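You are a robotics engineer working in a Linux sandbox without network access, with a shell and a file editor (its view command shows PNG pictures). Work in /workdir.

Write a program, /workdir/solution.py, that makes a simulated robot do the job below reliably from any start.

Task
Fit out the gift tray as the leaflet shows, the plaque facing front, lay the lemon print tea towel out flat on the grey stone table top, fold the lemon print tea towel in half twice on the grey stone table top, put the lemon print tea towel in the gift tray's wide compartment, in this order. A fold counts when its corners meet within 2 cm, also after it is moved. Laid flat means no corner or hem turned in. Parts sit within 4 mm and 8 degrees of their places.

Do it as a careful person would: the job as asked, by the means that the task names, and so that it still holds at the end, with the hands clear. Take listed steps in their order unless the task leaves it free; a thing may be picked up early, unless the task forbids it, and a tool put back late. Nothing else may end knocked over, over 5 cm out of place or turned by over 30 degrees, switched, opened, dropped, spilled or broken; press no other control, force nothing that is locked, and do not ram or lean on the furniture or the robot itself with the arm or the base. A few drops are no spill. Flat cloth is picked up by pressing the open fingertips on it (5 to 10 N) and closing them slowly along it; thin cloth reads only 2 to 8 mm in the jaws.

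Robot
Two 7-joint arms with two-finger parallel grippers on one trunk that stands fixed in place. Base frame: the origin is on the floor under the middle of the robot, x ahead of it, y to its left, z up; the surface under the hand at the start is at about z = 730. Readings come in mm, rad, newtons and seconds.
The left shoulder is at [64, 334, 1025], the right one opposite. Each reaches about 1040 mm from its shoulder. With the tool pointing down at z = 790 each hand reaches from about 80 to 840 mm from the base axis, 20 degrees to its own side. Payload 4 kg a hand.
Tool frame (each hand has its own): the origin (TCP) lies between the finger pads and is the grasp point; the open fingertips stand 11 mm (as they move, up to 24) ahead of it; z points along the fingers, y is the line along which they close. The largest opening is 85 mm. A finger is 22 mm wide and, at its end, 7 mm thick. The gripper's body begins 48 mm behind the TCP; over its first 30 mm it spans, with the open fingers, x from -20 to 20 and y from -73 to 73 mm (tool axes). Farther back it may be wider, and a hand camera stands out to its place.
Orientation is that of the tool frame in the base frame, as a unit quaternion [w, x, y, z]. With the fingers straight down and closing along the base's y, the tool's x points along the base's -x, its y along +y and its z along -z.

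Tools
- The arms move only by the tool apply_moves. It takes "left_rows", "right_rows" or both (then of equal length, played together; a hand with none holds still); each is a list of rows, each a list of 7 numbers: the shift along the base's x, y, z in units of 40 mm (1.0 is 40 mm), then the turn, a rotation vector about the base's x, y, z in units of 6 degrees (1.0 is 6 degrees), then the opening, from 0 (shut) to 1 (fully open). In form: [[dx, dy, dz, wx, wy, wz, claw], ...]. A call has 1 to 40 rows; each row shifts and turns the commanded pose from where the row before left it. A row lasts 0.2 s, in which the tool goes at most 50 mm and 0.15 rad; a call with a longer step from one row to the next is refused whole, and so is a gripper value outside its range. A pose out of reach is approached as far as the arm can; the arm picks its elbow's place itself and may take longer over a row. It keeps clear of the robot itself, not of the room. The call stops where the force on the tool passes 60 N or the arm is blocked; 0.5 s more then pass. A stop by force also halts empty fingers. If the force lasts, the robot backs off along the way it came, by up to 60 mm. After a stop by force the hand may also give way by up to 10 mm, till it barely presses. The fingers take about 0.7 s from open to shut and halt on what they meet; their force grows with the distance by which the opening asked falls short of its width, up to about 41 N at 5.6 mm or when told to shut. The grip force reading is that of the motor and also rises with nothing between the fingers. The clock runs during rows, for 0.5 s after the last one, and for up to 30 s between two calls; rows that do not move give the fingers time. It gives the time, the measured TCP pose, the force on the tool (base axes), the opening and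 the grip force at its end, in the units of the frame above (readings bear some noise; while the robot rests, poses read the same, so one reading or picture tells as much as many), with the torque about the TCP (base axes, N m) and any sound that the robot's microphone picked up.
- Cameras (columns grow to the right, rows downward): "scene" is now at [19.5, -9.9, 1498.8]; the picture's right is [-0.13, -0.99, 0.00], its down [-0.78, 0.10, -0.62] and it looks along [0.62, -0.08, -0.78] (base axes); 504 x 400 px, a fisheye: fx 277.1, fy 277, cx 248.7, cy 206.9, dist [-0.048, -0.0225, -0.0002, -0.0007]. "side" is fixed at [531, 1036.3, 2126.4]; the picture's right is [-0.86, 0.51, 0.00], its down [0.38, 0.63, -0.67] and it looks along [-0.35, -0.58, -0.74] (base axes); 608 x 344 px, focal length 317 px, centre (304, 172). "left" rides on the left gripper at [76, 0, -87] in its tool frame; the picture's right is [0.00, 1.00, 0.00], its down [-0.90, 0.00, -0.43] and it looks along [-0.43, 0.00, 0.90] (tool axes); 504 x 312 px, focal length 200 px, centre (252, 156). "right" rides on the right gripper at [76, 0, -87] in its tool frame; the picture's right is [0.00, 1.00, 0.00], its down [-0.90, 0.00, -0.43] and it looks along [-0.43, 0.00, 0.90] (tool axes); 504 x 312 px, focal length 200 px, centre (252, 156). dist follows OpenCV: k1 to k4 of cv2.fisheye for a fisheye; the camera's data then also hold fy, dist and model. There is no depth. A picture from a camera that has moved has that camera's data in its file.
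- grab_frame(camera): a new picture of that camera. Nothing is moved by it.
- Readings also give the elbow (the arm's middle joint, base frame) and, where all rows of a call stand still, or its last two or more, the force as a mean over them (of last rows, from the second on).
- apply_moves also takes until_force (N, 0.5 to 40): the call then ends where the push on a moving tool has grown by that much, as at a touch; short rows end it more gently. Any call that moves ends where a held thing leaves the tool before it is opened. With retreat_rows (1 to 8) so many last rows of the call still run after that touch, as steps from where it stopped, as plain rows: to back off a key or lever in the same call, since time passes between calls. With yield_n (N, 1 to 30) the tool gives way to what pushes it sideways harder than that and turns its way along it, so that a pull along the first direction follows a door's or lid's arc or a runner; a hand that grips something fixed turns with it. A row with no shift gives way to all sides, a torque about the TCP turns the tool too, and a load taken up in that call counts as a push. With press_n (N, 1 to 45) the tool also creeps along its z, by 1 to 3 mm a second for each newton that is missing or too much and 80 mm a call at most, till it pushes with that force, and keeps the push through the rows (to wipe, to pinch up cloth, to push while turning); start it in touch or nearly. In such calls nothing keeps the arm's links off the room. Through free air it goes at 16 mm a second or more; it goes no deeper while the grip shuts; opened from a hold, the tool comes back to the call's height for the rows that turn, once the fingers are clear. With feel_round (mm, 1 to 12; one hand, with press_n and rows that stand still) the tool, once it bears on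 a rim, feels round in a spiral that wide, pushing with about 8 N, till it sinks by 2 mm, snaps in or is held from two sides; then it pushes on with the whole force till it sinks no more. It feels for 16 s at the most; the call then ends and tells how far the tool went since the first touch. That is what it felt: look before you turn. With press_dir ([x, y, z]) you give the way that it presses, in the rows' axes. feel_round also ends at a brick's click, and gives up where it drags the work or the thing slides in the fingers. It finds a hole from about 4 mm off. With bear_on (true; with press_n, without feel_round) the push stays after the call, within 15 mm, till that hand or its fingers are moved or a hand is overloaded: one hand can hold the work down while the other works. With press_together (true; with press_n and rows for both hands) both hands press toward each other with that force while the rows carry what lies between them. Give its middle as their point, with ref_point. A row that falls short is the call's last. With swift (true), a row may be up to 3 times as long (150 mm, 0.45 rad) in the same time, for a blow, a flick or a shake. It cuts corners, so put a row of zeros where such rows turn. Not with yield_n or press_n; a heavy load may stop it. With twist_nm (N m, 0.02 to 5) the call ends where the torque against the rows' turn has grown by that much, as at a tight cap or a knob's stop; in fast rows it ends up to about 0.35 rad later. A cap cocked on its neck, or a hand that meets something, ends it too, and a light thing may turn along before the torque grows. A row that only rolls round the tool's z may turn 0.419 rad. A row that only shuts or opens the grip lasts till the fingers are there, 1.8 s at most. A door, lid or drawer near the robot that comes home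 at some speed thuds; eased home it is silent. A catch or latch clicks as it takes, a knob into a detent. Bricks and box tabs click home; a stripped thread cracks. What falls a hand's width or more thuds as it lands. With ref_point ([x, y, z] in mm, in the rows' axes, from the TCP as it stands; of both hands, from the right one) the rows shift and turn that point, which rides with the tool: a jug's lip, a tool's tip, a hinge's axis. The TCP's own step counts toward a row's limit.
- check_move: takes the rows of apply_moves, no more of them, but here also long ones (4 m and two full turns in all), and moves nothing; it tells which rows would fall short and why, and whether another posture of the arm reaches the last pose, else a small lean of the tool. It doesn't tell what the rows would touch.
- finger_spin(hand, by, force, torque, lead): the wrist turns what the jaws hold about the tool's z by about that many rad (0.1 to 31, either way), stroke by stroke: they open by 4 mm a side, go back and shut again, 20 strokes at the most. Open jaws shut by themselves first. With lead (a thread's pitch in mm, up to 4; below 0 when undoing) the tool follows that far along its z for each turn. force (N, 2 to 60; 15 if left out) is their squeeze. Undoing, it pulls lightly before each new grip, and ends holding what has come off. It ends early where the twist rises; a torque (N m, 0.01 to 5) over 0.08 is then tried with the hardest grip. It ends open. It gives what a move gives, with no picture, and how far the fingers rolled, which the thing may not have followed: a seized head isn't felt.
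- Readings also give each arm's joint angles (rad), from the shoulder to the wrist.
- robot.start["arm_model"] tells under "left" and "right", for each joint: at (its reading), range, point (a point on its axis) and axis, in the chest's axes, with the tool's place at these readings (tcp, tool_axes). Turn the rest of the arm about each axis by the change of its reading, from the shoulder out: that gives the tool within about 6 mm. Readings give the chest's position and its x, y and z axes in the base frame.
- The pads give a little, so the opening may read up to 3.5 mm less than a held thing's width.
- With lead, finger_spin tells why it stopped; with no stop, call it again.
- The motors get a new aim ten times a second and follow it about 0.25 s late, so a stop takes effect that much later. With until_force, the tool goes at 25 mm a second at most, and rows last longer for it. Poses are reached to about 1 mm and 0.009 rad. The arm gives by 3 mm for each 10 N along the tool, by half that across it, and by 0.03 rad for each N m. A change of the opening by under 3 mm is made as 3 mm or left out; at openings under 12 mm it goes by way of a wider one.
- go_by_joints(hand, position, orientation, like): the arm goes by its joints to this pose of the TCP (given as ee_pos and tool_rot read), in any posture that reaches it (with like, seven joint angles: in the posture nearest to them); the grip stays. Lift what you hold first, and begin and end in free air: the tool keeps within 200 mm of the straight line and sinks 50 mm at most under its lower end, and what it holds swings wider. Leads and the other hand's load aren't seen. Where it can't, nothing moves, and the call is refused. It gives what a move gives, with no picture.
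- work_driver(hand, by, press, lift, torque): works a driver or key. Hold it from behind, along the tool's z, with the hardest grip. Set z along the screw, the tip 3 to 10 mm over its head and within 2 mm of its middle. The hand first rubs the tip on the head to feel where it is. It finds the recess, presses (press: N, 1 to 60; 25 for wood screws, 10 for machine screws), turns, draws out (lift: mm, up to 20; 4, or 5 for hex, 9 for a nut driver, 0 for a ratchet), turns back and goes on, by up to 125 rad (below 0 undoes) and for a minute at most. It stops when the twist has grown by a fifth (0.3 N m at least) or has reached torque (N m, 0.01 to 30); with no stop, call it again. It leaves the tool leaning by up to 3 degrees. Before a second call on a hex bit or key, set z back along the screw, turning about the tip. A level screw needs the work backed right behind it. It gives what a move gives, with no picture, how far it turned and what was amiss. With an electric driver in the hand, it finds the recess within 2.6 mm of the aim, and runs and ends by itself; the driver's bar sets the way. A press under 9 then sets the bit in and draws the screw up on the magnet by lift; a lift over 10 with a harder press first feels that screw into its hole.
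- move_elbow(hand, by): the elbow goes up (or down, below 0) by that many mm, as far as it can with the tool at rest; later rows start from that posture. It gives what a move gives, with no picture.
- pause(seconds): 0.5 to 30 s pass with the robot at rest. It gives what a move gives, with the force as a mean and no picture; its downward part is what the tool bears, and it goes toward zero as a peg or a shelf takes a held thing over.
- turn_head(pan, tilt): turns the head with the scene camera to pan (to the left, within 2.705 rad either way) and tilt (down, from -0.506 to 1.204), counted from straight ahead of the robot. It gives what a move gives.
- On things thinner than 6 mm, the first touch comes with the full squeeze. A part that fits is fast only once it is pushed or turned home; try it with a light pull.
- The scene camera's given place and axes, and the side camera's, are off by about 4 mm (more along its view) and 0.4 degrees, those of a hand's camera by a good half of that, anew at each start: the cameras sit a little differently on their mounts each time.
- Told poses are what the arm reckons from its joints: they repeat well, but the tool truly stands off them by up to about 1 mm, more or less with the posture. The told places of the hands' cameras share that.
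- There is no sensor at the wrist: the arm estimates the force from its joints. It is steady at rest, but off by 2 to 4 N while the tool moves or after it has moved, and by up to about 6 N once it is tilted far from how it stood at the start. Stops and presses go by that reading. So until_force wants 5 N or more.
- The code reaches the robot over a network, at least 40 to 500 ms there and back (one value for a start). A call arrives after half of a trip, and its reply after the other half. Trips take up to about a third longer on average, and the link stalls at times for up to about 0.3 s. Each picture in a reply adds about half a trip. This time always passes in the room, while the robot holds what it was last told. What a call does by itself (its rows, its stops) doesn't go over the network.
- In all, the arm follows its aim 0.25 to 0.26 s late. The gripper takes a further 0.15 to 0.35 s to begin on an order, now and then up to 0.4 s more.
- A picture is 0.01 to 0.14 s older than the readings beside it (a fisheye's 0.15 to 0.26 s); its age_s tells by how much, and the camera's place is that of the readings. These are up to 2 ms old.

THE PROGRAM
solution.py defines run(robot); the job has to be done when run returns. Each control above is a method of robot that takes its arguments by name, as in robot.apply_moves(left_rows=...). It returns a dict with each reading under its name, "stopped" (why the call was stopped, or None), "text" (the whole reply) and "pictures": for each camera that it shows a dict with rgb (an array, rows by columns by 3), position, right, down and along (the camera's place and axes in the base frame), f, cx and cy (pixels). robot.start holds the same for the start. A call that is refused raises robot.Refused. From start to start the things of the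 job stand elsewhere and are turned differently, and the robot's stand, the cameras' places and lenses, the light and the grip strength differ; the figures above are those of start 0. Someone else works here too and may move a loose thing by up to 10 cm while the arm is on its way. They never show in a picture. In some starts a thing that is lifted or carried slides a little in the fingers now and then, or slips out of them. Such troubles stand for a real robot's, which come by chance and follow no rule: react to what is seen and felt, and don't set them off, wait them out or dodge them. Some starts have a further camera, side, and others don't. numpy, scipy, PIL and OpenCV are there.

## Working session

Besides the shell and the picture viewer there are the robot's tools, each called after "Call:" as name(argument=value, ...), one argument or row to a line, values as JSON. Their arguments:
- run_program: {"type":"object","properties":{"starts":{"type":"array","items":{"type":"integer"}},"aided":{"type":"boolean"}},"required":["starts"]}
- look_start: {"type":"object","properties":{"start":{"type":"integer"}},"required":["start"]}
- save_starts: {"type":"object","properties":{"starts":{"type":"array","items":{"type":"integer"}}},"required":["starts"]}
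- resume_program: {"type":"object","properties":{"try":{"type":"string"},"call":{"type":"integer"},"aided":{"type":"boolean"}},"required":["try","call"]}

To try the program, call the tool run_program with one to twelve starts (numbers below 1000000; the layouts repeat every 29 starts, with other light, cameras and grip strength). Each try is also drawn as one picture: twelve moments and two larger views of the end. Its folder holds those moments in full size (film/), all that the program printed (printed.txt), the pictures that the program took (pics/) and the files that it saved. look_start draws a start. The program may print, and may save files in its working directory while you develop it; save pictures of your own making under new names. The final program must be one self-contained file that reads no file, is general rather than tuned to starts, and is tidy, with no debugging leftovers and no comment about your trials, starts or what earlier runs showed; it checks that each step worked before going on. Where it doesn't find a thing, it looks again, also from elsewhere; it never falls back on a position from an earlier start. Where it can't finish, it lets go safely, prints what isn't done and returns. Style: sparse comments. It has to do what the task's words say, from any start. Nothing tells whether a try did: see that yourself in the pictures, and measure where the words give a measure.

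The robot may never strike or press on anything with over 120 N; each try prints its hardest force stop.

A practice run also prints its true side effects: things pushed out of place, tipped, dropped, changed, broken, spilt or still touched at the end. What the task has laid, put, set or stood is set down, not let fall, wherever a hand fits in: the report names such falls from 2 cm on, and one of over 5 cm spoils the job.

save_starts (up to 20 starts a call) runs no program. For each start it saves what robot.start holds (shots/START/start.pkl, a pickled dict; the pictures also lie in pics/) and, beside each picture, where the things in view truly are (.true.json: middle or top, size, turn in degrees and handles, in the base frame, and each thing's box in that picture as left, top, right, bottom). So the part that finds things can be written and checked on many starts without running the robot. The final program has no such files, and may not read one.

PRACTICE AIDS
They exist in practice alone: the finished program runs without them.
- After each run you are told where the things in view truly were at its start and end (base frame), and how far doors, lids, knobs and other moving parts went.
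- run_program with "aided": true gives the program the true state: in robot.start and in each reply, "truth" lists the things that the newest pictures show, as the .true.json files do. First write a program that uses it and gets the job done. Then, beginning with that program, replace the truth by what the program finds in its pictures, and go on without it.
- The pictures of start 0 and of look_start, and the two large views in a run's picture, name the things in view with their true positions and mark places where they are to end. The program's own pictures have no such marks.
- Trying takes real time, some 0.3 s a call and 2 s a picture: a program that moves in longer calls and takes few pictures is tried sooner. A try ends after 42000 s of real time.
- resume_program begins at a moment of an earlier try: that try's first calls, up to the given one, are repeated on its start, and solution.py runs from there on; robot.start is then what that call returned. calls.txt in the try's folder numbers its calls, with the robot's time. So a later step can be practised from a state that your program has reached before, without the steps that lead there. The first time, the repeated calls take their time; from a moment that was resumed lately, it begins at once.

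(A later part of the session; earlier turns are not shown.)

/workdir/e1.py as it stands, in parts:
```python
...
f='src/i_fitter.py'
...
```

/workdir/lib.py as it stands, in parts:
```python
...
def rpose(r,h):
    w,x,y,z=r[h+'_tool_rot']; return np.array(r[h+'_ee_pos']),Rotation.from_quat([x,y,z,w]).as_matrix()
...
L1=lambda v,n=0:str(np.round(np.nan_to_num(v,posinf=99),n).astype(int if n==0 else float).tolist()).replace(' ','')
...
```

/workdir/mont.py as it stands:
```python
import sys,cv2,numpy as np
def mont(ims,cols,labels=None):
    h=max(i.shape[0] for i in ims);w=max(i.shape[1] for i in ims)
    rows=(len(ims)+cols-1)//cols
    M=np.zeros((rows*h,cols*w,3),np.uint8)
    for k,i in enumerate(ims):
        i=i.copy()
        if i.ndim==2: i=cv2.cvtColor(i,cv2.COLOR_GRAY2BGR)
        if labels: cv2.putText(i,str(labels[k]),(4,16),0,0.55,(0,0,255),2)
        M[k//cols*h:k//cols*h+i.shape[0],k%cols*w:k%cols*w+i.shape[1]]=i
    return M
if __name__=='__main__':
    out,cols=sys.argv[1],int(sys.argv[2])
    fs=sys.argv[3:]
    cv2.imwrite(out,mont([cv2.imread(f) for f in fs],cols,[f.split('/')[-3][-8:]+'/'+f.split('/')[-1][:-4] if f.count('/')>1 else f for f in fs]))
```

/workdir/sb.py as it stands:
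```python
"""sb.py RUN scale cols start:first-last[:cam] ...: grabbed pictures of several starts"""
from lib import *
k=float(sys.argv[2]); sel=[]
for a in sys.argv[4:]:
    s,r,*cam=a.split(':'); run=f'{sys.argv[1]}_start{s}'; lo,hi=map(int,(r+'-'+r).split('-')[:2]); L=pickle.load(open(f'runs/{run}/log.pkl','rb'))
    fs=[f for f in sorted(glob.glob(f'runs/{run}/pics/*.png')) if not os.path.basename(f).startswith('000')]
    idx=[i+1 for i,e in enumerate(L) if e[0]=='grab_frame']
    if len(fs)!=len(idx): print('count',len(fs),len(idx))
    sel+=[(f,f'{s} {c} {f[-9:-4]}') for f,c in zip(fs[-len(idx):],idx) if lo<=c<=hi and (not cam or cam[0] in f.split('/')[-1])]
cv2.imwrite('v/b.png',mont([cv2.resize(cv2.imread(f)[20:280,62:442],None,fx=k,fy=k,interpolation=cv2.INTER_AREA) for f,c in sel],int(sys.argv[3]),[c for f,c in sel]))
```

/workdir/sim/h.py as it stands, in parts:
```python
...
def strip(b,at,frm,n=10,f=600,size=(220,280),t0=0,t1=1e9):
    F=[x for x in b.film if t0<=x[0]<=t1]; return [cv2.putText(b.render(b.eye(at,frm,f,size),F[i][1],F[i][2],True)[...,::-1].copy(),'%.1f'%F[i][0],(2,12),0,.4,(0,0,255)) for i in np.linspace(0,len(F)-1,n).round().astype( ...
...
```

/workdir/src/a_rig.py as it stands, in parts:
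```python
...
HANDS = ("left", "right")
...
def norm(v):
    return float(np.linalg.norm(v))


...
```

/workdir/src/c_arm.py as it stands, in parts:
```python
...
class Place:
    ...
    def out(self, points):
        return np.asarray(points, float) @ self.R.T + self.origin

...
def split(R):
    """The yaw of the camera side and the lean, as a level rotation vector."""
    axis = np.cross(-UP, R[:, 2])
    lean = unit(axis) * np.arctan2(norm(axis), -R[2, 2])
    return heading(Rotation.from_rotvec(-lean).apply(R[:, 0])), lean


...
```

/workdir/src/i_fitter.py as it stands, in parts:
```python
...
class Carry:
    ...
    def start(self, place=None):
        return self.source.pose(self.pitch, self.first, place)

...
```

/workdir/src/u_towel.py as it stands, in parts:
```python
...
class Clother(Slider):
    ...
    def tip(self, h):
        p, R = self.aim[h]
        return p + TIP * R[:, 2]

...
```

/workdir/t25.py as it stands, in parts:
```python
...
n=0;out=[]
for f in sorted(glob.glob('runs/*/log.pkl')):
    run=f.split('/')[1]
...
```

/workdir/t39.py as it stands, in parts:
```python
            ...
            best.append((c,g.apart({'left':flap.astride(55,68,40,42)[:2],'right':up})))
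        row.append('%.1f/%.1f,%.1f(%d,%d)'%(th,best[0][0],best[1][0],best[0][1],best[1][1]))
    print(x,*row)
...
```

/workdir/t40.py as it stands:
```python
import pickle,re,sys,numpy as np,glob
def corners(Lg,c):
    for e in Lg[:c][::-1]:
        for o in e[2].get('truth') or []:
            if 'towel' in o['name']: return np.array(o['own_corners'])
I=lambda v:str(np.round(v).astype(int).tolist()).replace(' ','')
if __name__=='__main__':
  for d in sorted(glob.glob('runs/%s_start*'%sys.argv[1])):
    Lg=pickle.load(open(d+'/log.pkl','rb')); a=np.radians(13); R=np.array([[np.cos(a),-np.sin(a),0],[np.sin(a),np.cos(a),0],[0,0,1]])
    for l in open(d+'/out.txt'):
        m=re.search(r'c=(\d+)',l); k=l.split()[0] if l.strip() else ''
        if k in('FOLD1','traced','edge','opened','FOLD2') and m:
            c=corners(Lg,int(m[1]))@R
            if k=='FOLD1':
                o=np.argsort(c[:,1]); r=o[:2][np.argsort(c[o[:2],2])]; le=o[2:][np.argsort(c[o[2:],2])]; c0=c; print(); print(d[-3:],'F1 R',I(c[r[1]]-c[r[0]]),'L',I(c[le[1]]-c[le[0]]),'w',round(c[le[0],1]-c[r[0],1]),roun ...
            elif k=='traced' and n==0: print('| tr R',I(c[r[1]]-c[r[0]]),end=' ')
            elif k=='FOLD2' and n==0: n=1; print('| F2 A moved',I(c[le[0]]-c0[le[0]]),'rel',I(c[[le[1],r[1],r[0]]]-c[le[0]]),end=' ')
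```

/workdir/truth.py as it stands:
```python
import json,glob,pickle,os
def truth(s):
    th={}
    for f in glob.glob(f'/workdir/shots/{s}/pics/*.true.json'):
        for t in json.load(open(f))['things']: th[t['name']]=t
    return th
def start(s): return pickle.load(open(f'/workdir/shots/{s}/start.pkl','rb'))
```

```bash
cd /workdir && cat > t41.py <<'EOF'
from t40 import *
from lib import rpose
for d in sorted(glob.glob('runs/%s_start*'%sys.argv[1])):
    Lg=pickle.load(open(d+'/log.pkl','rb')); prev=[0,0]
    for l in open(d+'/out.txt'):
        m=re.search(r'c=(\d+)',l)
        if re.match(r'S\d+r',l): prev=[prev[1],int(m[1])]
        if l.startswith('FOLD1') and prev[1]-prev[0]>16:
            print(d[-3:],end=' ')
            for c in range(prev[0]+1,prev[1]):
                n,a,r,_=Lg[c-1]
                if n!='apply_moves' or len([k for k in a if 'rows' in k])<2 or 'press_n' in a or r['left_gripper_width']>20: continue
                t=[p+23*R[:,2] for p,R in (rpose(r,h) for h in('left','right'))]; y=t[0]-t[1]; y[2]=0; sp=np.linalg.norm(y); y/=sp; R=np.array([np.cross(y,[0,0,1]),y,[0,0,1]]).T
                q=(corners(Lg,c)-(t[0]+t[1])/2)@R; f=corners(Lg,prev[1]); o=np.argsort(q[:,1]); rr=o[:2][np.argsort(f[o[:2],2])]; le=o[2:][np.argsort(f[o[2:],2])]
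                print('| z%.0f'%(t[0][2]-730),I(q[rr[0]]),I(q[rr[1]]-q[rr[0]]),I(q[le[0]]),I(q[le[1]]-q[le[0]]),end=' ')
            print('span %.0f'%sp)
EOF
python3 t41.py 070
```

```text
145 | z246 [7,-156,-210] [-22,7,7] [-3,148,-210] [-1,12,0] | z148 [-91,-158,-146] [-3,8,13] [-95,154,-146] [-6,9,2] | z4 [-202,-160,0] [-2,10,12] [-207,154,-2] [-4,7,2] span 279
145 | z8 [-234,-190,-13] [-6,-5,2] [68,-122,-9] [-11,7,14] span 48
145 | z247 [17,-158,-209] [-21,6,4] [-6,150,-209] [-7,5,0] | z160 [-55,-154,-159] [-34,7,7] [-73,154,-155] [-15,0,0] | z4 [-205,-161,-2] [3,6,9] [-205,155,1] [-4,3,3] span 281
147 | z247 [2,-145,-206] [-20,-15,-4] [15,165,-208] [-18,-16,-1] | z133 [-104,-149,-131] [-24,-7,0] [-107,165,-131] [-8,-13,6] | z4 [-198,-150,-3] [-12,-13,2] [-203,165,-3] [-5,-13,5] span 285
147 | z246 [-4,-164,-205] [-9,15,-1] [24,140,-203] [-58,19,-1] | z160 [-80,-161,-158] [-10,13,1] [-54,133,-156] [-31,25,-1] | z4 [-202,-165,-2] [-4,10,3] [-203,149,-2] [-7,10,1] span 279
150 | z248 [-10,-150,-213] [-4,5,4] [-12,143,-200] [-9,21,-7] | z175 [-57,-156,-170] [-7,10,-2] [-51,157,-167] [-20,7,-5] | z4 [-205,-158,-1] [-3,9,6] [-204,157,-2] [-6,7,2] span 281
150 | z246 [20,-141,-196] [-21,-14,-16] [12,156,-204] [-8,4,-3] | z146 [-78,-141,-144] [-33,-7,8] [-89,153,-144] [-16,7,0] | z3 [-190,-142,-2] [-20,-11,12] [-202,153,-2] [-7,9,2] span 280
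151 | z247 [18,-163,-209] [-6,16,5] [24,145,-207] [-31,10,-2] | z147 [-87,-166,-145] [-13,8,0] [-93,149,-145] [-19,5,-3] | z3 [-197,-170,-2] [-2,8,2] [-205,146,-2] [-7,7,2] span 277
151 | z248 [6,-161,-210] [1,5,-2] [14,144,-203] [10,14,-5] | z175 [-67,-157,-173] [17,0,0] [-55,138,-173] [2,21,0] | z4 [-208,-160,-1] [5,1,-1] [-208,154,-2] [4,4,0] span 281
151 | z248 [23,-156,-211] [-48,14,3] [18,143,-201] [-21,16,-6] | z148 [-88,-159,-145] [-15,11,10] [-70,135,-145] [-31,24,-1] | z3 [-203,-162,-2] [-5,6,5] [-186,134,-2] [-23,25,0] span 281
153 | z245 [-4,-156,-208] [-2,-1,0] [1,153,-209] [-14,3,-1] | z172 [-57,-160,-171] [-12,2,0] [-69,148,-180] [-10,5,-6] | z3 [-202,-159,-2] [-7,1,1] [-205,152,-2] [-6,5,1] span 280
155 | z247 [-12,-157,-211] [14,12,2] [9,164,-198] [-27,-20,-11] | z133 [-123,-155,-130] [15,8,0] [-90,165,-130] [-31,-17,3] | z4 [-208,-159,-3] [6,10,0] [-195,163,-3] [-9,-11,7] span 275
```

```bash
cd /workdir && cat > t42.py <<'EOF'
from t40 import *
from lib import rpose
for d in sorted(glob.glob('runs/%s_start*'%sys.argv[1])):
    Lg=pickle.load(open(d+'/log.pkl','rb')); prev=[0,0]
    for l in open(d+'/out.txt'):
        m=re.search(r'c=(\d+)',l)
        if re.match(r'S\d+r',l): prev=[prev[1],int(m[1])]
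        if l.startswith('FOLD1') and prev[1]-prev[0]>16:
            cs=[c for c in range(prev[0]+1,prev[1]) if 'press_n' in Lg[c-1][1]]
            if len(Lg[cs[0]-1][1])<4: continue
            r=Lg[cs[-1]-1][2]; ps=[rpose(r,h) for h in('left','right')]
            t=[p+23*R[:,2] for p,R in ps]; y=t[0]-t[1]; y[2]=0; sp=np.linalg.norm(y); y/=sp; R=np.array([np.cross(y,[0,0,1]),y,[0,0,1]]).T
            q=(corners(Lg,prev[0])-(t[0]+t[1])/2)@R; q1=(corners(Lg,cs[-1])-(t[0]+t[1])/2)@R; q2=(corners(Lg,cs[-1]+1)-(t[0]+t[1])/2)@R
            o=np.argsort(q[:,1]); rr=o[:2][np.argsort(-q[o[:2],0])]; le=o[2:][np.argsort(-q[o[2:],0])]
            print(d[-3:],len(cs),I(q[[*rr,*le],:2]),'dy flat',I([q[rr[1],1]-q[rr[0],1],q[le[1],1]-q[le[0],1]]),'pinched',I([q1[rr[1],1]-q1[rr[0],1],q1[le[1],1]-q1[le[0],1]]),'hung',I([q2[rr[1],1]-q2[rr[0],1],q2[le[1],1]-q2[le[0],1]]),'lean',I([np.degrees(np.arcsin(S[:,2]@y)) for p,S in ps]))
EOF
python3 t42.py 070
```

```text
145 1 [[223,-157],[-221,-144],[225,151],[-221,163]] dy flat [13,11] pinched [6,6] hung [8,12] lean [0,0]
145 1 [[222,-160],[-220,-148],[227,154],[-222,160]] dy flat [12,6] pinched [6,3] hung [7,5] lean [0,0]
147 1 [[220,-147],[-226,-160],[224,164],[-218,151]] dy flat [-12,-13] pinched [-14,-17] hung [-14,-15] lean [0,0]
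147 1 [[218,-162],[-225,-141],[225,143],[-223,165]] dy flat [21,22] pinched [18,17] hung [15,19] lean [0,0]
150 1 [[224,-153],[-225,-145],[205,139],[-222,165]] dy flat [8,26] pinched [5,23] hung [5,21] lean [0,-1]
150 1 [[213,-143],[-223,-157],[220,154],[-217,158]] dy flat [-14,4] pinched [-17,1] hung [-13,4] lean [0,0]
151 1 [[225,-162],[-227,-151],[229,153],[-225,163]] dy flat [11,10] pinched [8,6] hung [16,11] lean [0,0]
151 1 [[223,-155],[-227,-158],[227,159],[-222,153]] dy flat [-3,-6] pinched [-12,-15] hung [-5,-14] lean [0,0]
151 1 [[226,-153],[-223,-136],[212,154],[-219,160]] dy flat [17,6] pinched [8,8] hung [14,17] lean [0,0]
153 1 [[222,-157],[-224,-152],[230,151],[-223,163]] dy flat [5,12] pinched [-3,1] hung [-1,4] lean [0,0]
155 1 [[219,-143],[-226,-152],[214,163],[-219,154]] dy flat [-9,-9] pinched [-10,-15] hung [-12,-19] lean [0,0]
```

```bash
cd /workdir && cat > t43.py <<'EOF'
from t40 import *
from lib import rpose
a=np.radians(13); R=np.array([[np.cos(a),-np.sin(a),0],[np.sin(a),np.cos(a),0],[0,0,1]])
for d in sorted(glob.glob('runs/%s_start*'%sys.argv[1])):
    Lg=pickle.load(open(d+'/log.pkl','rb')); c={}
    for l in open(d+'/out.txt'):
        m=re.search(r'c=(\d+)',l); k=(l.split() or [''])[0]
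        if m: c[k]=int(m[1])
        if k=='held': held=l.strip()
        if k=='FOLD2' and 'opened' in c:
            q0=corners(Lg,c['FOLD1'])@R; o=np.argsort(q0[:,1]); r=o[:2][np.argsort(q0[o[:2],2])]; le=o[2:][np.argsort(q0[o[2:],2])]; O=q0[le].mean(0)
            Q=lambda k,ix:(corners(Lg,c[k])@R)[ix].mean(0)[:2]-O[:2]
            def inhand(k):
                p,S=rpose(Lg[c[k]-1][2],'right'); return I(((corners(Lg,c[k])[r]-p)@S-[0,0,23])[:,::2])
            p,S=rpose(Lg[c['carried']-1][2],'right'); tip=(p+23*S[:,2])@R-O
            print(d[-3:],'AB',*[I(Q(k,le)) for k in('traced','edge','carried','FOLD2')],'inhand',inhand('traced'),inhand('carried'),'tip',I(tip[:2]),'CD-tip',I(Q('FOLD2',r)-tip[:2]),'CD-AB',I(Q('FOLD2',r)-Q('FOLD2',le)),held.replace(', ',',').replace('.0',''))
            del c['opened']
EOF
python3 t43.py 070
```

```text
Traceback (most recent call last):
  File "/workdir/t43.py", line 15, in <module>
    p,S=rpose(Lg[c['carried']-1][2],'right'); tip=(p+23*S[:,2])@R-O
        ~~~~~^^^^^^^^^^^^^^^^^^^^^^^^^^^^^^^
  File "/workdir/lib.py", line 19, in rpose
    w,x,y,z=r[h+'_tool_rot']; return np.array(r[h+'_ee_pos']),Rotation.from_quat([x,y,z,w]).as_matrix()
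            ~^^^^^^^^^^^^^^^
KeyError: 'right_tool_rot'
```

```bash
cd /workdir && python3 sb.py 070 0.8 6 145:713-721 152:317-325 153:366-374 155:360-368
```

```text
(no output)
```

View /workdir/v/b.png

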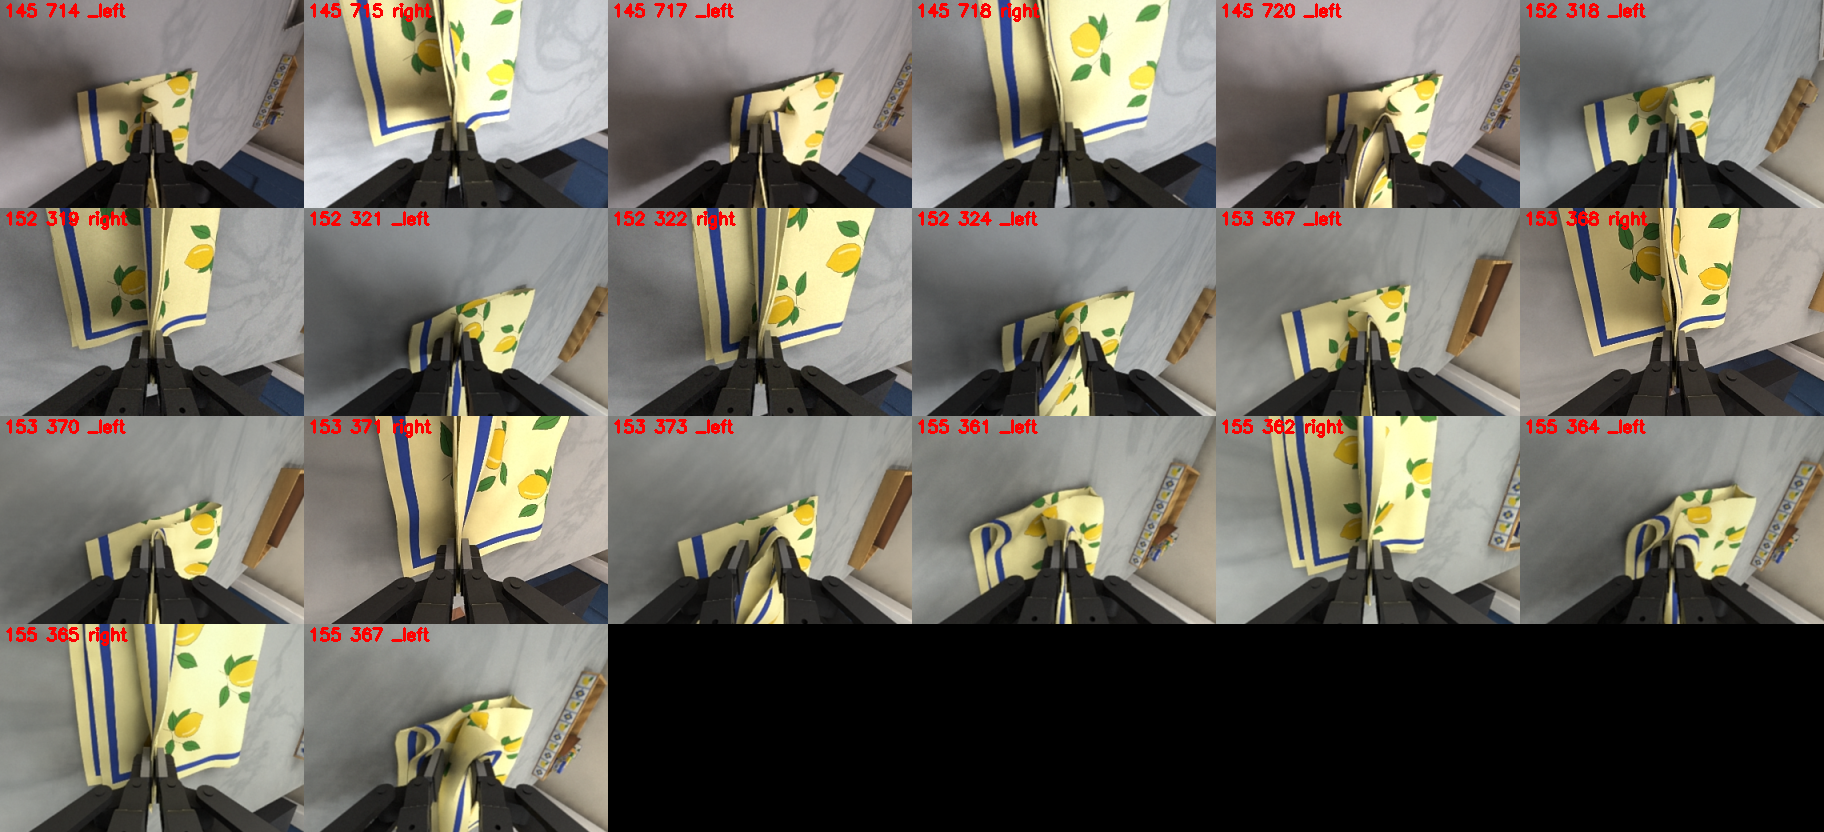

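```bash
cd /workdir && cat >> t40.py <<'EOF'
def hand(Lg,c,h):
    from lib import rpose
    return next(rpose(e[2],h) for e in Lg[:c][::-1] if h+'_tool_rot' in e[2])
EOF
sed -i "s/rpose(Lg\[c\[k\]-1\]\[2\],'right')/hand(Lg,c[k],'right')/; s/rpose(Lg\[c\['carried'\]-1\]\[2\],'right')/hand(Lg,c['carried'],'right')/" t43.py && python3 t43.py 070; sed -n 1,75p src/e_see.py; grep -n "def prepared" -A32 src/*.py | cut -d- -f3- | cut -c1-170
```

```text
145 AB [4,-5] [22,-13] [23,-9] [21,-7] inhand [[-28,-27],[-24,-29]] [[-27,-27],[-24,-27]] tip [33,-57] CD-tip [-22,34] CD-AB [-10,-16] held [35,39] s [21,188] 217 slid [[5,-50],[13,-68]]
147 AB [16,-2] [17,-5] [12,-16] [12,-13] inhand [[-41,-6],[-44,-26]] [[-42,-9],[-40,-25]] tip [52,-36] CD-tip [-28,41] CD-AB [12,17] held [35,27] s [22,170] 212 slid [[-5,9],[17,-56]]
147 AB [6,-5] [11,-10] [13,-5] [14,-5] inhand [[-24,-25],[-27,-16]] [[-24,-25],[-27,-14]] tip [33,-41] CD-tip [-13,39] CD-AB [6,3] held [33,32] s [24,188] 213 slid [[-91,-1],[1,-65]]
150 AB [3,-4] [7,-10] [9,-2] [2,-3] inhand [[-24,-27],[-23,-24]] [[-22,-28],[-24,-22]] tip [27,-39] CD-tip [-29,29] CD-AB [-4,-7] held [32,25] s [22,196] 222 slid [[35,13],[10,-4]]
151 AB [4,-5] [6,-7] [6,-4] [2,-5] inhand [[-22,-27],[-24,-22]] [[-22,-27],[-24,-24]] tip [34,-39] CD-tip [-28,31] CD-AB [3,-2] held [34,28] s [23,196] 224 slid [[-10,-3],[11,-1]]
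151 AB [3,-9] [5,-11] [3,-11] [0,-10] inhand [[-17,-30],[-21,-28]] [[-18,-31],[-22,-25]] tip [13,-41] CD-tip [-12,-9] CD-AB [1,-40] held [35,35] s [21,198] 222 slid [[0,-2],[7,-65]]
152 AB [17,-9] [18,-13] [18,-8] [14,-6] inhand [[-17,-31],[-17,-31]] [[-18,-29],[-18,-31]] tip [27,-50] CD-tip [-19,34] CD-AB [-7,-10] held [36,32] s [22,199] 220 slid [[-7,-86],[7,-64]]
153 AB [13,-11] [14,-13] [16,-12] [14,-14] inhand [[-19,-26],[-19,-28]] [[-19,-28],[-19,-27]] tip [34,-53] CD-tip [2,46] CD-AB [22,7] held [36,36] s [22,199] 225 slid [[2,-11],[3,-64]]
155 AB [6,0] [7,0] [12,-1] [7,2] inhand [[-37,-24],[-44,-3]] [[-37,-22],[-42,-9]] tip [29,-46] CD-tip [-24,36] CD-AB [-2,-12] held [35,26] s [24,174] 209 slid [[-9,-1],[-3,-15]]


class Sheet:
    """A level grid for pictures drawn from straight above."""

    def __init__(self, place, low, high, step):
        self.place, self.low, self.step = place, np.array(low, float), step
        a, b = np.meshgrid(*(np.arange(low[i], high[i], step) for i in (0, 1)), indexing="ij")
        self.points = place.out(np.stack([a, b, 0 * a], -1))

    def index(self, p):
        return (self.place.into(p)[..., :2] - self.low) / self.step

    def point(self, index):
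        flat = np.asarray(index, float) * self.step + self.low
        return self.place.out(np.concatenate([flat, 0 * flat[..., :1]], -1))

    def sample(self, image, p):
        index = self.index(p)
        values = ndimage.map_coordinates(np.asarray(image, np.float32), index.reshape(-1, 2).T, order=1)
        return values.reshape(index.shape[:-1])

    def glare(self, colour):
        return cv2.GaussianBlur(colour[..., 2], (0, 0), 16 / self.step)

    def draw(self, pics, height=0.0):
        """Colours at this height, each from the picture that shows the spot best, and where there are any."""
        points = self.points + height * UP
        colour, best = np.ones(points.shape, np.float32), np.zeros(points.shape[:2])
        for pic in pics:
            uv = project(pic, points).astype(np.float32)
            line = pic["position"] - points
            far = np.linalg.norm(line, axis=-1)
            worth = cv2.remap(pic["free"], uv[..., 0], uv[..., 1], cv2.INTER_NEAREST) * (line[..., 2] / far) ** 2 / far
            seen = cv2.remap(pic["colour"], uv[..., 0], uv[..., 1], cv2.INTER_CUBIC, borderMode=cv2.BORDER_REPLICATE)
            if len(pics) > 1:
                worth /= 1 + 60 * np.maximum(self.glare(seen) - 1.08, 0)
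            colour[worth > best] = seen[worth > best]
            best = np.maximum(best, worth)
        return np.maximum(colour, 0.01), best > 0


def pixels(pic):
    rows, columns = pic["rgb"].shape[:2]
    return np.stack(np.meshgrid(np.arange(columns), np.arange(rows)), -1)


def free_of(pic, points, radii):
    """The pixels that none of these spheres cover."""
    small = rays(pic, pixels(pic)[1::3, 1::3])
    small /= np.linalg.norm(small, axis=-1, keepdims=True)
    line = points - pic["position"]
    far = np.linalg.norm(line, axis=-1)
    outside = far > radii + 12
    reach = np.cos(np.arcsin(radii[outside] / far[outside]))
    free = ~(small @ (line / far[:, None])[outside].T > reach).any(-1)
    free = cv2.erode(free.astype(np.uint8), np.ones((3, 3)))
    return cv2.resize(free, pic["rgb"].shape[1::-1], interpolation=cv2.INTER_NEAREST)


def grey_of(rgb):
    """The commonest nearly grey colour among these pixels."""
    rgb = rgb[(rgb.min(-1) > 40) & (rgb.max(-1) < 250)].astype(float)
    cast = np.log(rgb[:, [0, 2]] / rgb[:, [1]])
    middle = np.zeros(2)
    for radius in (0.22, 0.12, 0.07, 0.05):
        near = np.linalg.norm(cast - middle, axis=1) < radius
        if near.sum() < 50:
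            return np.full(3, 150.0)
        middle = np.median(cast[near], 0)
    return np.median(rgb[near], 0)


def tints(colour, blur=0.0):
    """How light, how much more yellow than blue, and how much more red than green."""
src/e_see.py:112:    def prepared(self, camera, pic):
        pic = dict(pic)
        for key in ("position", "right", "down", "along"):
            pic[key] = np.array(pic[key], float)
        points, radii = [], []
        for h in HANDS:
            (p, R), hand = self.pose(h), hand_balls(self.width(h))
            hand = hand[(hand[:, 2] > -90) | (h != camera)]
            points.append(hand[:, :3] @ R.T + p)
            radii.append(hand[:, 3] + (2 if h == camera else 8))
            if h != camera:
                joints = [p - HAND_LENGTH * R[:, 2], self.now[h + "_elbow"], self.arm[h].shoulder]
                points += [np.linspace(a, b, 12) for a, b in zip(joints, joints[1:])]
                radii.append(np.full(24, 58.0))
        pic["free"] = free_of(pic, np.vstack(points), np.concatenate(radii))
        spots = on_level(pic, pixels(pic)[::3, ::3], self.floor())
        bare = (box(self.table, (20, -570, -5), (600, 570, 5))(spots) < 0) & (self.room(spots + UP) > 20)
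        rgb = pic["rgb"][::3, ::3][bare & (pic["free"][::3, ::3] > 0)]
        if camera not in self.grey:
            self.grey[camera] = grey_of(rgb)
        colour = rgb / self.grey[camera]
        grey = colour[np.ptp(colour, axis=1) < 0.07 * colour[:, 1], 1]
        level = np.median(grey) if len(grey) > 500 else 1.0
        pic["colour"] = (pic["rgb"] / self.grey[camera] / level).astype(np.float32)
        return pic

    def frame(self, camera):
        return self.prepared(camera, super().frame(camera))
```

```bash
cd /workdir && sed -n '/def squeeze/,/def is_stowed/p' src_bak068/v_fold.py | sed -n '9,60p' | cut -c1-170; tail -12 runs/068_start66*/out.txt | cut -c1-200
```

```text
    def lift_in(self, cloth):
        """Hangs the towel from its open corners, and lays it down from the divider on."""
        _, _, c, d = corners = cloth.squared()
        along, middle = unit(c - d), (c + d) / 2
        way = -left_of(along)
        inward = {h: unit(way - SIDE[h] * along) for h in HANDS}
        spots = {"right": d + DEPTH * inward["right"], "left": c + DEPTH * inward["left"]}
        shifts = {h: ADVANCE * way - SIDE[h] * GATHER * along for h in HANDS}
        middle = np.mean([spots[h] + shifts[h] for h in HANDS], 0)
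        x, y, _ = self.tray.into(middle)
        swing = wrap(self.tray.yaw - heading(way))
        path = [(x + 5, 30, 0), (x + 55, 140, 0), (x + 110, 215, 0.3), (-60, 215, 1), (0, 210, 1), (14, 178, 1),
                (2, 135, 1), (-62, 60, 1), (END, DROP, 1)]
        options = []
        for sides in product((0, 180), repeat=2):
            yaws = {h: heading(inward[h]) + side for h, side in zip(HANDS, sides)}
            ways = {h: [(self.tray.out([ahead, (1 - t) * y, z]) + turn(UP, t * swing) @ (spots[h] + shifts[h] - middle),
                         yaws[h] + t * swing, np.zeros(3)) for ahead, z, t in path] for h in HANDS}
            poses = {h: self.pinch_cost(h, spots[h], yaws[h], WIDE)[1] for h in spots}
            gap = self.apart({h: (p + shifts[h], R) for h, (p, R) in poses.items()})
            twist = sum(abs(wrap(yaws[h] - self.arm[h].azimuth(spots[h]))) for h in HANDS)
            options.append((self.way_cost(ways) + twist / 400 + 3 * max(0, 1 - gap / 30), poses, ways, gap, sides))
        cost, poses, ways, *_ = min(options, key=lambda option: option[0])
        if cost == np.inf:
            raise Trouble("the hands do not reach the tray together")
        self.squeeze(poses, shifts)
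        self.carry({h: way[:6] for h, way in ways.items()}, 22)
        self.carry({h: way[6:] for h, way in ways.items()}, 15)
        self.let_go(HANDS, 44)

    def is_stowed(self):
   slid tray seen [1.5, -0.2, -0.0] 211 3 F 5 
S1r a=0.27 n=1 c=17 t=760 r=351 [[52, 143, 4], [52, 134, 10], [56, 137, 1], [51, 138, 3]] 0.27 85.2 85.2
FOLD2 True [233, 162, 226, 162] 0.97 [5, 5, 8, 8, 10, 11]  23.0 c=17
before c=17 11 [[-377,-121,4],[-368,-122,10],[-371,-118,1],[-372,-123,3]] [[-620,141,300],[-315,-71,254]] 85.2/0 85.2/0
shut c=24 44 [[-356,-96,31],[-357,-101,38],[-381,-103,1],[-384,-108,4]] [[-384,82,1],[-356,-97,4]] 3.6/42 4.0/41
   carried c=27 [9, 15, 245, 251, 253, 259] 3.6/42 4.0/42
   carried c=30 [9, 15, 172, 179, 186, 193] 3.6/42 4.0/42
TRAY True [8, 15, 186, 189, 201, 204] [[-123.0, -105.0, 17.0], [-119.0, -112.0, 16.0], [-26.0, 52.0, 7.0], [-18.0, 65.0, 7.0]] 55.0 moved [0.1, -0.1, 0.0] c=36
end c=37 204 [[-123,-105,17],[-119,-112,16],[-26,52,7],[-18,65,7]] [[-620,142,299],[-7,-68,276]] 85.2/0 85.2/0
```

```bash
cd /workdir && cat > t44.py <<'EOF'
from t40 import *
from lib import *
st=start(0); print(np.round(st['arm_model']['left']['range'],2).tolist(),np.round(st['arm_model']['right']['range'],2).tolist())
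for a in sys.argv[2:]:
    s,n=map(int,a.split(':')); Lg=pickle.load(open(f'runs/{sys.argv[1]}_start{s}/log.pkl','rb')); last=-99; k=0
    for i,e in enumerate(Lg):
        if 'out of reach' in e[2]['text'] or 'blocked' in str(e[2].get('stopped')):
            if i-last>25 and k<n:
                k+=1; t=[l for l in e[2]['text'].split('\n') if 'reach' in l or 'blocked' in l][0]
                print(s,i+1,[x[0] for x in e[1] if 'rows' in x],len(next(iter(e[1].values()))),t[:330])
                for h in HANDS:
                    if h+'_rows' in e[1]: print('    ',h,L1(next(x[2] for x in Lg[:i][::-1] if h+'_elbow' in x[2])[h+'_joint angles'],2),'->',L1(e[2][h+'_joint angles'],2),I(e[2][h+'_ee_pos']),I(e[2][h+'_elbow']))
            last=i
EOF
python3 t44.py 070 146:3 147:3 149:3 154:2 156:3
```

```text
[[-3.05, 3.05], [-2.2, 2.2], [-3.05, 3.05], [0.03, 2.53], [-3.05, 3.05], [-2.04, 2.04], [-3.05, 3.05]] [[-3.05, 3.05], [-2.2, 2.2], [-3.05, 3.05], [0.03, 2.53], [-3.05, 3.05], [-2.04, 2.04], [-3.05, 3.05]]
146 305 ['l', 'r'] 40 left hand out of reach, approached as far as the arm can: row 19 (row 19: joint 6, 7 at its end (1 is at the shoulder); short by 22.0 mm and 0.052 rad)
     left [0.62,0.11,0.42,1.25,-0.05,1.75,-2.26] -> [1.61,0.71,1.78,0.97,-0.94,2.05,-3.06] [333,-68,1199] [62,51,1340]
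     right [0.61,0.51,0.07,0.71,-0.04,1.72,-1.67] -> [0.24,0.46,-0.02,0.78,0.01,1.72,-0.65] [581,-199,1200] [241,-292,1403]
147 486 ['l', 'r'] 12 left hand out of reach, approached as far as the arm can: row 10 (row 10: the arm would meet the other arm; short by 18.0 mm and 0.0 rad)
     left [0.95,0.74,0.04,1.85,-0.06,0.55,-0.82] -> [0.6,0.47,-0.47,1.64,0.24,1.09,-1.09] [329,-27,945] [219,228,1401]
     right [0.65,1.05,0.37,1.14,-0.38,1.01,-0.3] -> [0.63,0.84,0.4,0.87,-0.3,1.48,-0.38] [610,-44,961] [318,-148,1303]
149 280 ['l', 'r'] 12 left hand out of reach, approached as far as the arm can: row 7 (row 7: the arm would meet the other arm; short by 17.0 mm and 0.0 rad)
     left [1.32,0.85,0.5,1.71,-0.57,0.73,-0.64] -> [1.39,0.62,0.6,1.67,-0.43,0.94,-0.73] [319,-87,878] [111,88,1366]
     right [-2.45,-1.04,-2.59,1.23,-0.57,1.01,0.03] -> [-2.48,-0.86,-2.56,1.13,-0.5,1.3,-0.0] [594,-66,895] [303,-121,1297]
149 350 ['l', 'r'] 12 left hand out of reach, approached as far as the arm can: row 9 (row 9: the arm would meet the other arm; short by 17.0 mm and 0.0 rad)
     left [1.14,0.72,0.08,1.92,-0.11,0.5,-1.02] -> [1.17,0.42,0.11,1.76,-0.05,0.97,-1.05] [259,-49,922] [132,176,1410]
     right [-2.37,-0.96,-2.64,1.42,-0.52,0.89,-0.1] -> [-2.34,-0.73,-2.53,1.23,-0.41,1.3,-0.19] [537,-46,940] [244,-114,1336]
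149 485 [] 5 right hand out of reach, approached as far as the arm can: row 1
154 66 [] 5 right hand out of reach, approached as far as the arm can: row 1
156 244 ['l', 'r'] 40 left hand out of reach, approached as far as the arm can: row 22 (row 22: the arm would meet the other arm; short by 16.0 mm and 0.07 rad)
     left [0.45,0.58,-0.32,0.79,0.19,1.73,1.38] -> [1.1,0.64,-0.11,0.68,0.06,1.64,-0.42] [312,-226,1138] [179,109,1362]
     right [-2.16,-0.13,-2.3,1.46,-0.1,1.6,0.93] -> [-3.0,-0.44,-2.45,1.08,-0.27,1.71,2.91] [518,-423,1139] [237,-288,1405]
156 273 [] 5 right hand out of reach, approached as far as the arm can: row 1
156 314 [] 5 right hand out of reach, approached as far as the arm can: row 1
```

```bash
cd /workdir && python3 - <<'EOF'
from t40 import *
from lib import *
for s in range(29):
    st=start(s); j=[np.array(st[h+'_joint angles']) for h in HANDS]
    if max(abs(j[0][2]),abs(j[1][2]))>0.9 or s<2: print(s,L1(j[0],1),L1(j[1],1),I(st['right_ee_pos']))
for s in (149,154,156,146):
    Lg=pickle.load(open(f'runs/070_start{s}/log.pkl','rb')); n=0
    for i,e in enumerate(Lg):
        if i==1: print(s,'first',[L1(e[2][h+'_joint angles'],1) for h in HANDS])
        if e[0]=='go_by_joints' and n<3:
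            n+=1; h=e[1]['hand']; print(s,i+1,h,L1(next(x[2] for x in Lg[:i][::-1] if h+'_elbow' in x[2])[h+'_joint angles'],1),'->',L1(e[2][h+'_joint angles'],1))
    print(s,'max |j3|',[round(max(abs(e[2][h+'_joint angles'][2]) for e in Lg if h+'_elbow' in e[2]),1) for h in HANDS])
Lg=pickle.load(open(f'runs/070_start154/log.pkl','rb'))
for i in range(58,76):
    e=Lg[i]
    if 'right_elbow' in e[2]: print(i+1,e[0][:6],e[1].get('by') or len(e[1].get('right_rows',[])),L1(e[2]['right_joint angles'],1),I(e[2]['right_ee_pos']),I(e[2]['right_elbow']),[l[56:150] for l in e[2]['text'].split('\n') if 'reach' in l])
EOF
sed -n 1,12p runs/070_start154/out.txt | cut -c1-150
```

```text
0 [0.9,0.4,0.1,1.4,-0.0,1.4,2.3] [-0.1,0.2,0.5,1.5,-0.1,1.4,-2.5] [414,-513,1082]
1 [-0.2,0.5,-0.8,1.4,0.4,1.3,2.5] [-0.4,0.6,-1.1,1.5,0.6,1.4,2.4] [502,-210,1008]
2 [0.9,0.5,0.1,1.4,-0.0,1.3,2.3] [0.5,0.3,1.1,1.6,-0.3,1.4,-2.5] [436,-450,1058]
3 [0.2,0.6,-0.5,1.3,0.3,1.3,2.4] [-0.6,0.7,-1.2,1.4,0.6,1.5,2.5] [526,-284,1023]
5 [0.2,0.6,-0.5,1.2,0.3,1.4,2.4] [0.3,0.3,0.9,1.6,-0.3,1.3,-2.5] [449,-469,1038]
7 [0.9,0.4,0.1,1.4,-0.0,1.3,2.3] [0.3,0.6,1.0,1.4,-0.5,1.4,-2.5] [540,-467,1014]
9 [-0.3,0.5,-0.8,1.4,0.3,1.4,2.6] [-0.3,0.6,-1.0,1.4,0.5,1.4,2.4] [504,-205,1034]
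10 [-0.5,0.5,-1.2,1.4,0.5,1.5,2.5] [-0.3,0.5,-0.9,1.4,0.4,1.4,2.5] [500,-213,1027]
12 [0.8,0.3,0.0,1.5,-0.0,1.3,2.4] [0.5,0.5,1.1,1.4,-0.4,1.6,-2.5] [507,-428,1076]
13 [-0.4,0.4,-0.9,1.5,0.4,1.4,2.6] [-0.1,0.6,-0.7,1.4,0.4,1.3,2.5] [520,-158,976]
14 [0.2,0.6,-0.5,1.2,0.3,1.4,2.5] [0.8,0.6,1.4,1.7,-0.6,1.4,-2.4] [488,-365,994]
15 [0.5,0.4,-0.4,1.5,0.2,1.2,2.2] [0.6,0.4,1.1,1.7,-0.4,1.3,-2.5] [456,-417,1002]
16 [0.5,0.4,-0.4,1.5,0.1,1.3,2.2] [0.6,0.5,1.2,1.5,-0.5,1.4,-2.6] [506,-369,1031]
17 [0.8,0.4,0.0,1.4,-0.0,1.4,2.3] [0.7,0.4,1.1,1.7,-0.4,1.3,-2.7] [471,-352,1015]
18 [0.1,0.3,-0.6,1.4,0.2,1.5,2.5] [-0.5,0.5,-1.1,1.4,0.5,1.5,2.5] [488,-238,1049]
20 [0.6,0.4,-0.4,1.4,0.2,1.4,2.2] [0.7,0.4,1.3,1.6,-0.4,1.5,-2.5] [446,-413,1060]
27 [-0.4,0.5,-0.9,1.6,0.4,1.3,2.6] [-0.5,0.7,-1.1,1.5,0.6,1.3,2.5] [526,-258,974]
28 [-0.5,0.6,-0.9,1.5,0.5,1.3,2.7] [-0.3,0.3,-0.9,1.5,0.3,1.4,2.5] [424,-177,1071]
149 first ['[-0.2,0.4,1.1,1.5,-0.4,1.5,0.4]', '[-0.5,0.4,0.3,1.3,-0.1,1.4,-1.2]']
149 max |j3| [1.1, 3.0]
154 first ['[-0.1,0.5,-0.4,1.4,0.2,1.2,1.6]', '[-0.1,0.4,-0.6,1.4,0.2,1.4,1.4]']
154 76 right [0.5,1.0,-1.0,0.8,-2.7,-1.2,0.6] -> [-1.9,-0.9,-1.2,1.7,-0.8,1.7,1.0]
154 89 right [-1.6,-0.7,-2.4,1.9,-2.6,0.2,2.1] -> [-1.9,-0.9,-1.2,1.7,-0.8,1.7,1.0]
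154 max |j3| [0.5, 3.1]
156 first ['[-0.4,0.3,0.8,1.5,-0.2,1.5,0.2]', '[0.3,0.2,0.8,1.6,-0.2,1.4,-1.4]']
156 max |j3| [0.8, 2.9]
146 first ['[-0.7,0.3,0.4,1.5,-0.1,1.4,0.1]', '[0.1,0.3,-0.5,1.5,0.1,1.4,1.3]']
146 max |j3| [2.2, 1.0]
59 apply_ 3 [0.8,0.9,-0.8,0.7,0.5,1.5,0.2] [379,256,1030] [292,-109,1297] []
60 move_e 37.73024384894734 [0.9,0.8,-0.3,0.8,0.1,1.4,0.4] [379,256,1030] [246,-95,1321] []
62 apply_ 17 [1.6,1.0,0.6,1.7,-1.1,-0.3,0.2] [416,244,801] [40,30,1242] []
63 move_e 39.53823119579761 [1.4,1.0,0.3,1.7,-1.2,-0.5,0.4] [416,244,802] [107,11,1266] []
65 apply_ 30 [0.4,1.2,-0.9,1.0,-2.6,-0.9,0.6] [507,260,838] [417,-176,1187] []
66 move_e 70.77046384500863 [0.5,1.1,-0.6,1.0,-3.0,-0.8,0.9] [507,261,839] [383,-148,1223] ['n: row 1']
67 apply_ 1 [0.5,1.1,-0.6,1.0,-3.0,-0.8,0.8] [506,269,824] [391,-145,1208] []
68 apply_ 1 [0.5,1.1,-0.6,1.0,-3.0,-0.8,0.8] [507,268,824] [391,-146,1207] []
69 apply_ 1 [0.5,1.2,-0.7,0.9,-2.8,-0.8,0.8] [506,285,796] [402,-136,1176] []
70 apply_ 1 [0.5,1.2,-0.7,0.9,-2.8,-0.8,0.8] [505,285,796] [401,-136,1176] []
71 apply_ 2 [0.5,1.2,-0.8,0.9,-2.7,-0.8,0.7] [505,286,820] [403,-143,1182] []
72 apply_ 4 [0.5,1.1,-0.9,0.8,-2.6,-1.0,0.6] [494,285,929] [389,-156,1222] []
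73 apply_ 1 [0.5,1.1,-0.9,0.8,-2.6,-1.0,0.6] [494,285,929] [389,-156,1222] []
74 apply_ 4 [0.5,1.0,-1.0,0.8,-2.7,-1.2,0.6] [496,269,989] [379,-168,1246] []
75 apply_ 2 [0.5,1.0,-1.0,0.8,-2.7,-1.2,0.6] [495,268,989] [379,-170,1247] []
76 go_by_ 0 [-1.9,-0.9,-1.2,1.7,-0.8,1.7,1.0] [397,-196,1030] [146,-13,1288] []
stock ['yellow cup']
divider r cost 0.0 0 w6 seat c34
    see [1.3, 0.1, 0.0]
    down True 1.7 []
    seated True [1.3, -1.4, 0.0] 0
stock ['yellow cup']
plaque r cost 4.7 -30 w4 bench0 c61
    see [0.5, 0.3, 0.0]
    TROUBLE right wrist cannot be turned back c72 [300.0, 361.0, 199.0] 3.8
  ! 77 ["right hand out of reach, approached as far as the arm can: row 11 (row 11: the arm would meet the robot's body; short by 23.0 mm a"]
  ! 83 ['right hand out of reach, approached as far as the arm can: row 10 (row 10: joint 3 at its end (1 is at the shoulder); short by 28.']
    peer 0.25 [65.1, -1.2, 6.0] tilt37/0
```

```bash
cd /workdir && python3 - <<'EOF'
from t40 import *
from lib import *
for s in (149,156):
    Lg=pickle.load(open(f'runs/070_start{s}/log.pkl','rb'))
    k=next(i for i,e in enumerate(Lg) if 'right_elbow' in e[2] and abs(e[2]['right_joint angles'][2])>1.9)
    for i in range(k-6,k+3):
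        e=Lg[i]
        if 'right_elbow' in e[2] and ('right_rows' in e[1] or e[1].get('hand')=='right'): print(s,i+1,e[0][:6],round(e[1].get('by') or len(e[1].get('right_rows',[]))),L1(e[2]['right_joint angles'],1),I(e[2]['right_ee_pos']),I(e[2]['right_elbow']),L1(rpose(e[2],'right')[1][:,2],2))
n=0
for d in sorted(glob.glob('runs/*/log.pkl')):
    if int(d[5:8])<14: continue
    try: Lg=pickle.load(open(d,'rb'))
    except Exception: continue
    n+=1
    for h in HANDS:
        J=np.array([e[2][h+'_joint angles'] for e in Lg if h+'_elbow' in e[2]])
        if len(J) and (abs(J[:,2]).max()>2 or abs(J[:,4]).max()>1.9): print(d[5:-8].replace('_start','/')+h[0],'%.1f/%.1f'%(abs(J[:,2]).max(),abs(J[:,4]).max()),end='; ')
print(n)
EOF
```

```text
149 188 apply_ 1 [-0.7,0.7,-0.2,2.2,0.4,0.3,1.6] [365,-502,754] [257,-494,1358] [-0.0,-0.0,-1.0]
149 190 apply_ 15 [-0.7,0.7,-0.2,2.2,0.4,0.4,1.6] [366,-506,757] [254,-495,1360] [0.0,-0.0,-1.0]
149 191 apply_ 12 [-0.9,0.1,-0.4,1.4,0.0,1.7,1.9] [364,-505,1165] [82,-369,1443] [0.0,0.0,-1.0]
149 192 apply_ 3 [-0.9,0.1,-0.4,1.3,0.1,1.7,2.0] [362,-530,1165] [88,-379,1442] [0.0,0.0,-1.0]
149 193 apply_ 40 [-1.3,-0.6,-1.6,2.1,-0.7,1.1,0.1] [263,-100,924] [-21,-99,1367] [-0.0,-0.0,-1.0]
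149 194 apply_ 14 [-1.6,-0.9,-2.4,1.8,-0.8,0.8,-0.3] [250,82,756] [50,-5,1292] [0.0,-0.0,-1.0]
149 195 apply_ 2 [-1.6,-0.9,-2.4,1.8,-0.8,0.8,-0.3] [250,82,756] [50,-5,1293] [0.0,0.0,-1.0]
149 196 apply_ 4 [-1.5,-0.7,-2.3,1.8,-0.6,1.0,-0.5] [250,82,846] [33,-52,1340] [-0.0,0.0,-1.0]
156 197 apply_ 1 [-1.1,0.6,-0.2,2.1,0.3,0.4,2.0] [259,-642,765] [159,-563,1361] [-0.0,0.01,-1.0]
156 199 apply_ 15 [-1.1,0.7,-0.2,2.1,0.3,0.4,2.0] [259,-642,756] [163,-568,1356] [0.0,-0.0,-1.0]
156 200 apply_ 14 [-1.3,0.1,-0.3,1.2,0.0,1.8,2.2] [256,-640,1200] [70,-384,1442] [0.02,-0.02,-1.0]
156 201 apply_ 3 [-1.3,0.2,-0.3,1.2,0.1,1.8,2.3] [248,-667,1200] [75,-402,1439] [0.01,-0.03,-1.0]
156 202 apply_ 40 [-1.3,-0.6,-1.2,2.1,-0.6,1.3,0.2] [276,-175,978] [-20,-93,1364] [0.0,-0.0,-1.0]
156 203 apply_ 13 [-1.6,-1.0,-2.2,1.8,-1.0,1.0,-0.2] [297,68,757] [44,26,1249] [0.0,0.0,-1.0]
156 204 apply_ 2 [-1.6,-1.0,-2.2,1.8,-1.0,1.0,-0.2] [297,68,757] [43,25,1250] [0.0,0.0,-1.0]
156 205 apply_ 4 [-1.6,-0.8,-2.2,1.7,-0.8,1.0,-0.4] [296,68,844] [41,-25,1315] [0.01,0.0,-1.0]
014/12r 2.3/2.8; 014/24r 2.3/3.0; 015/50l 2.1/2.8; 018/10l 2.0/1.4; 019/10l 2.2/1.6; 034/120r 2.9/1.2; 034/121r 2.2/1.1; 034/127r 3.0/1.0; 035/132r 1.2/2.7; 035/135r 2.9/1.0; 035/138r 2.9/1.9; 041/66r 2.9/2.8; 042/66r 2.0/2.1; 070/146l 2.2/1.1; 070/149r 3.0/1.0; 070/154r 3.1/3.0; 070/156r 2.9/1.0; 134
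```

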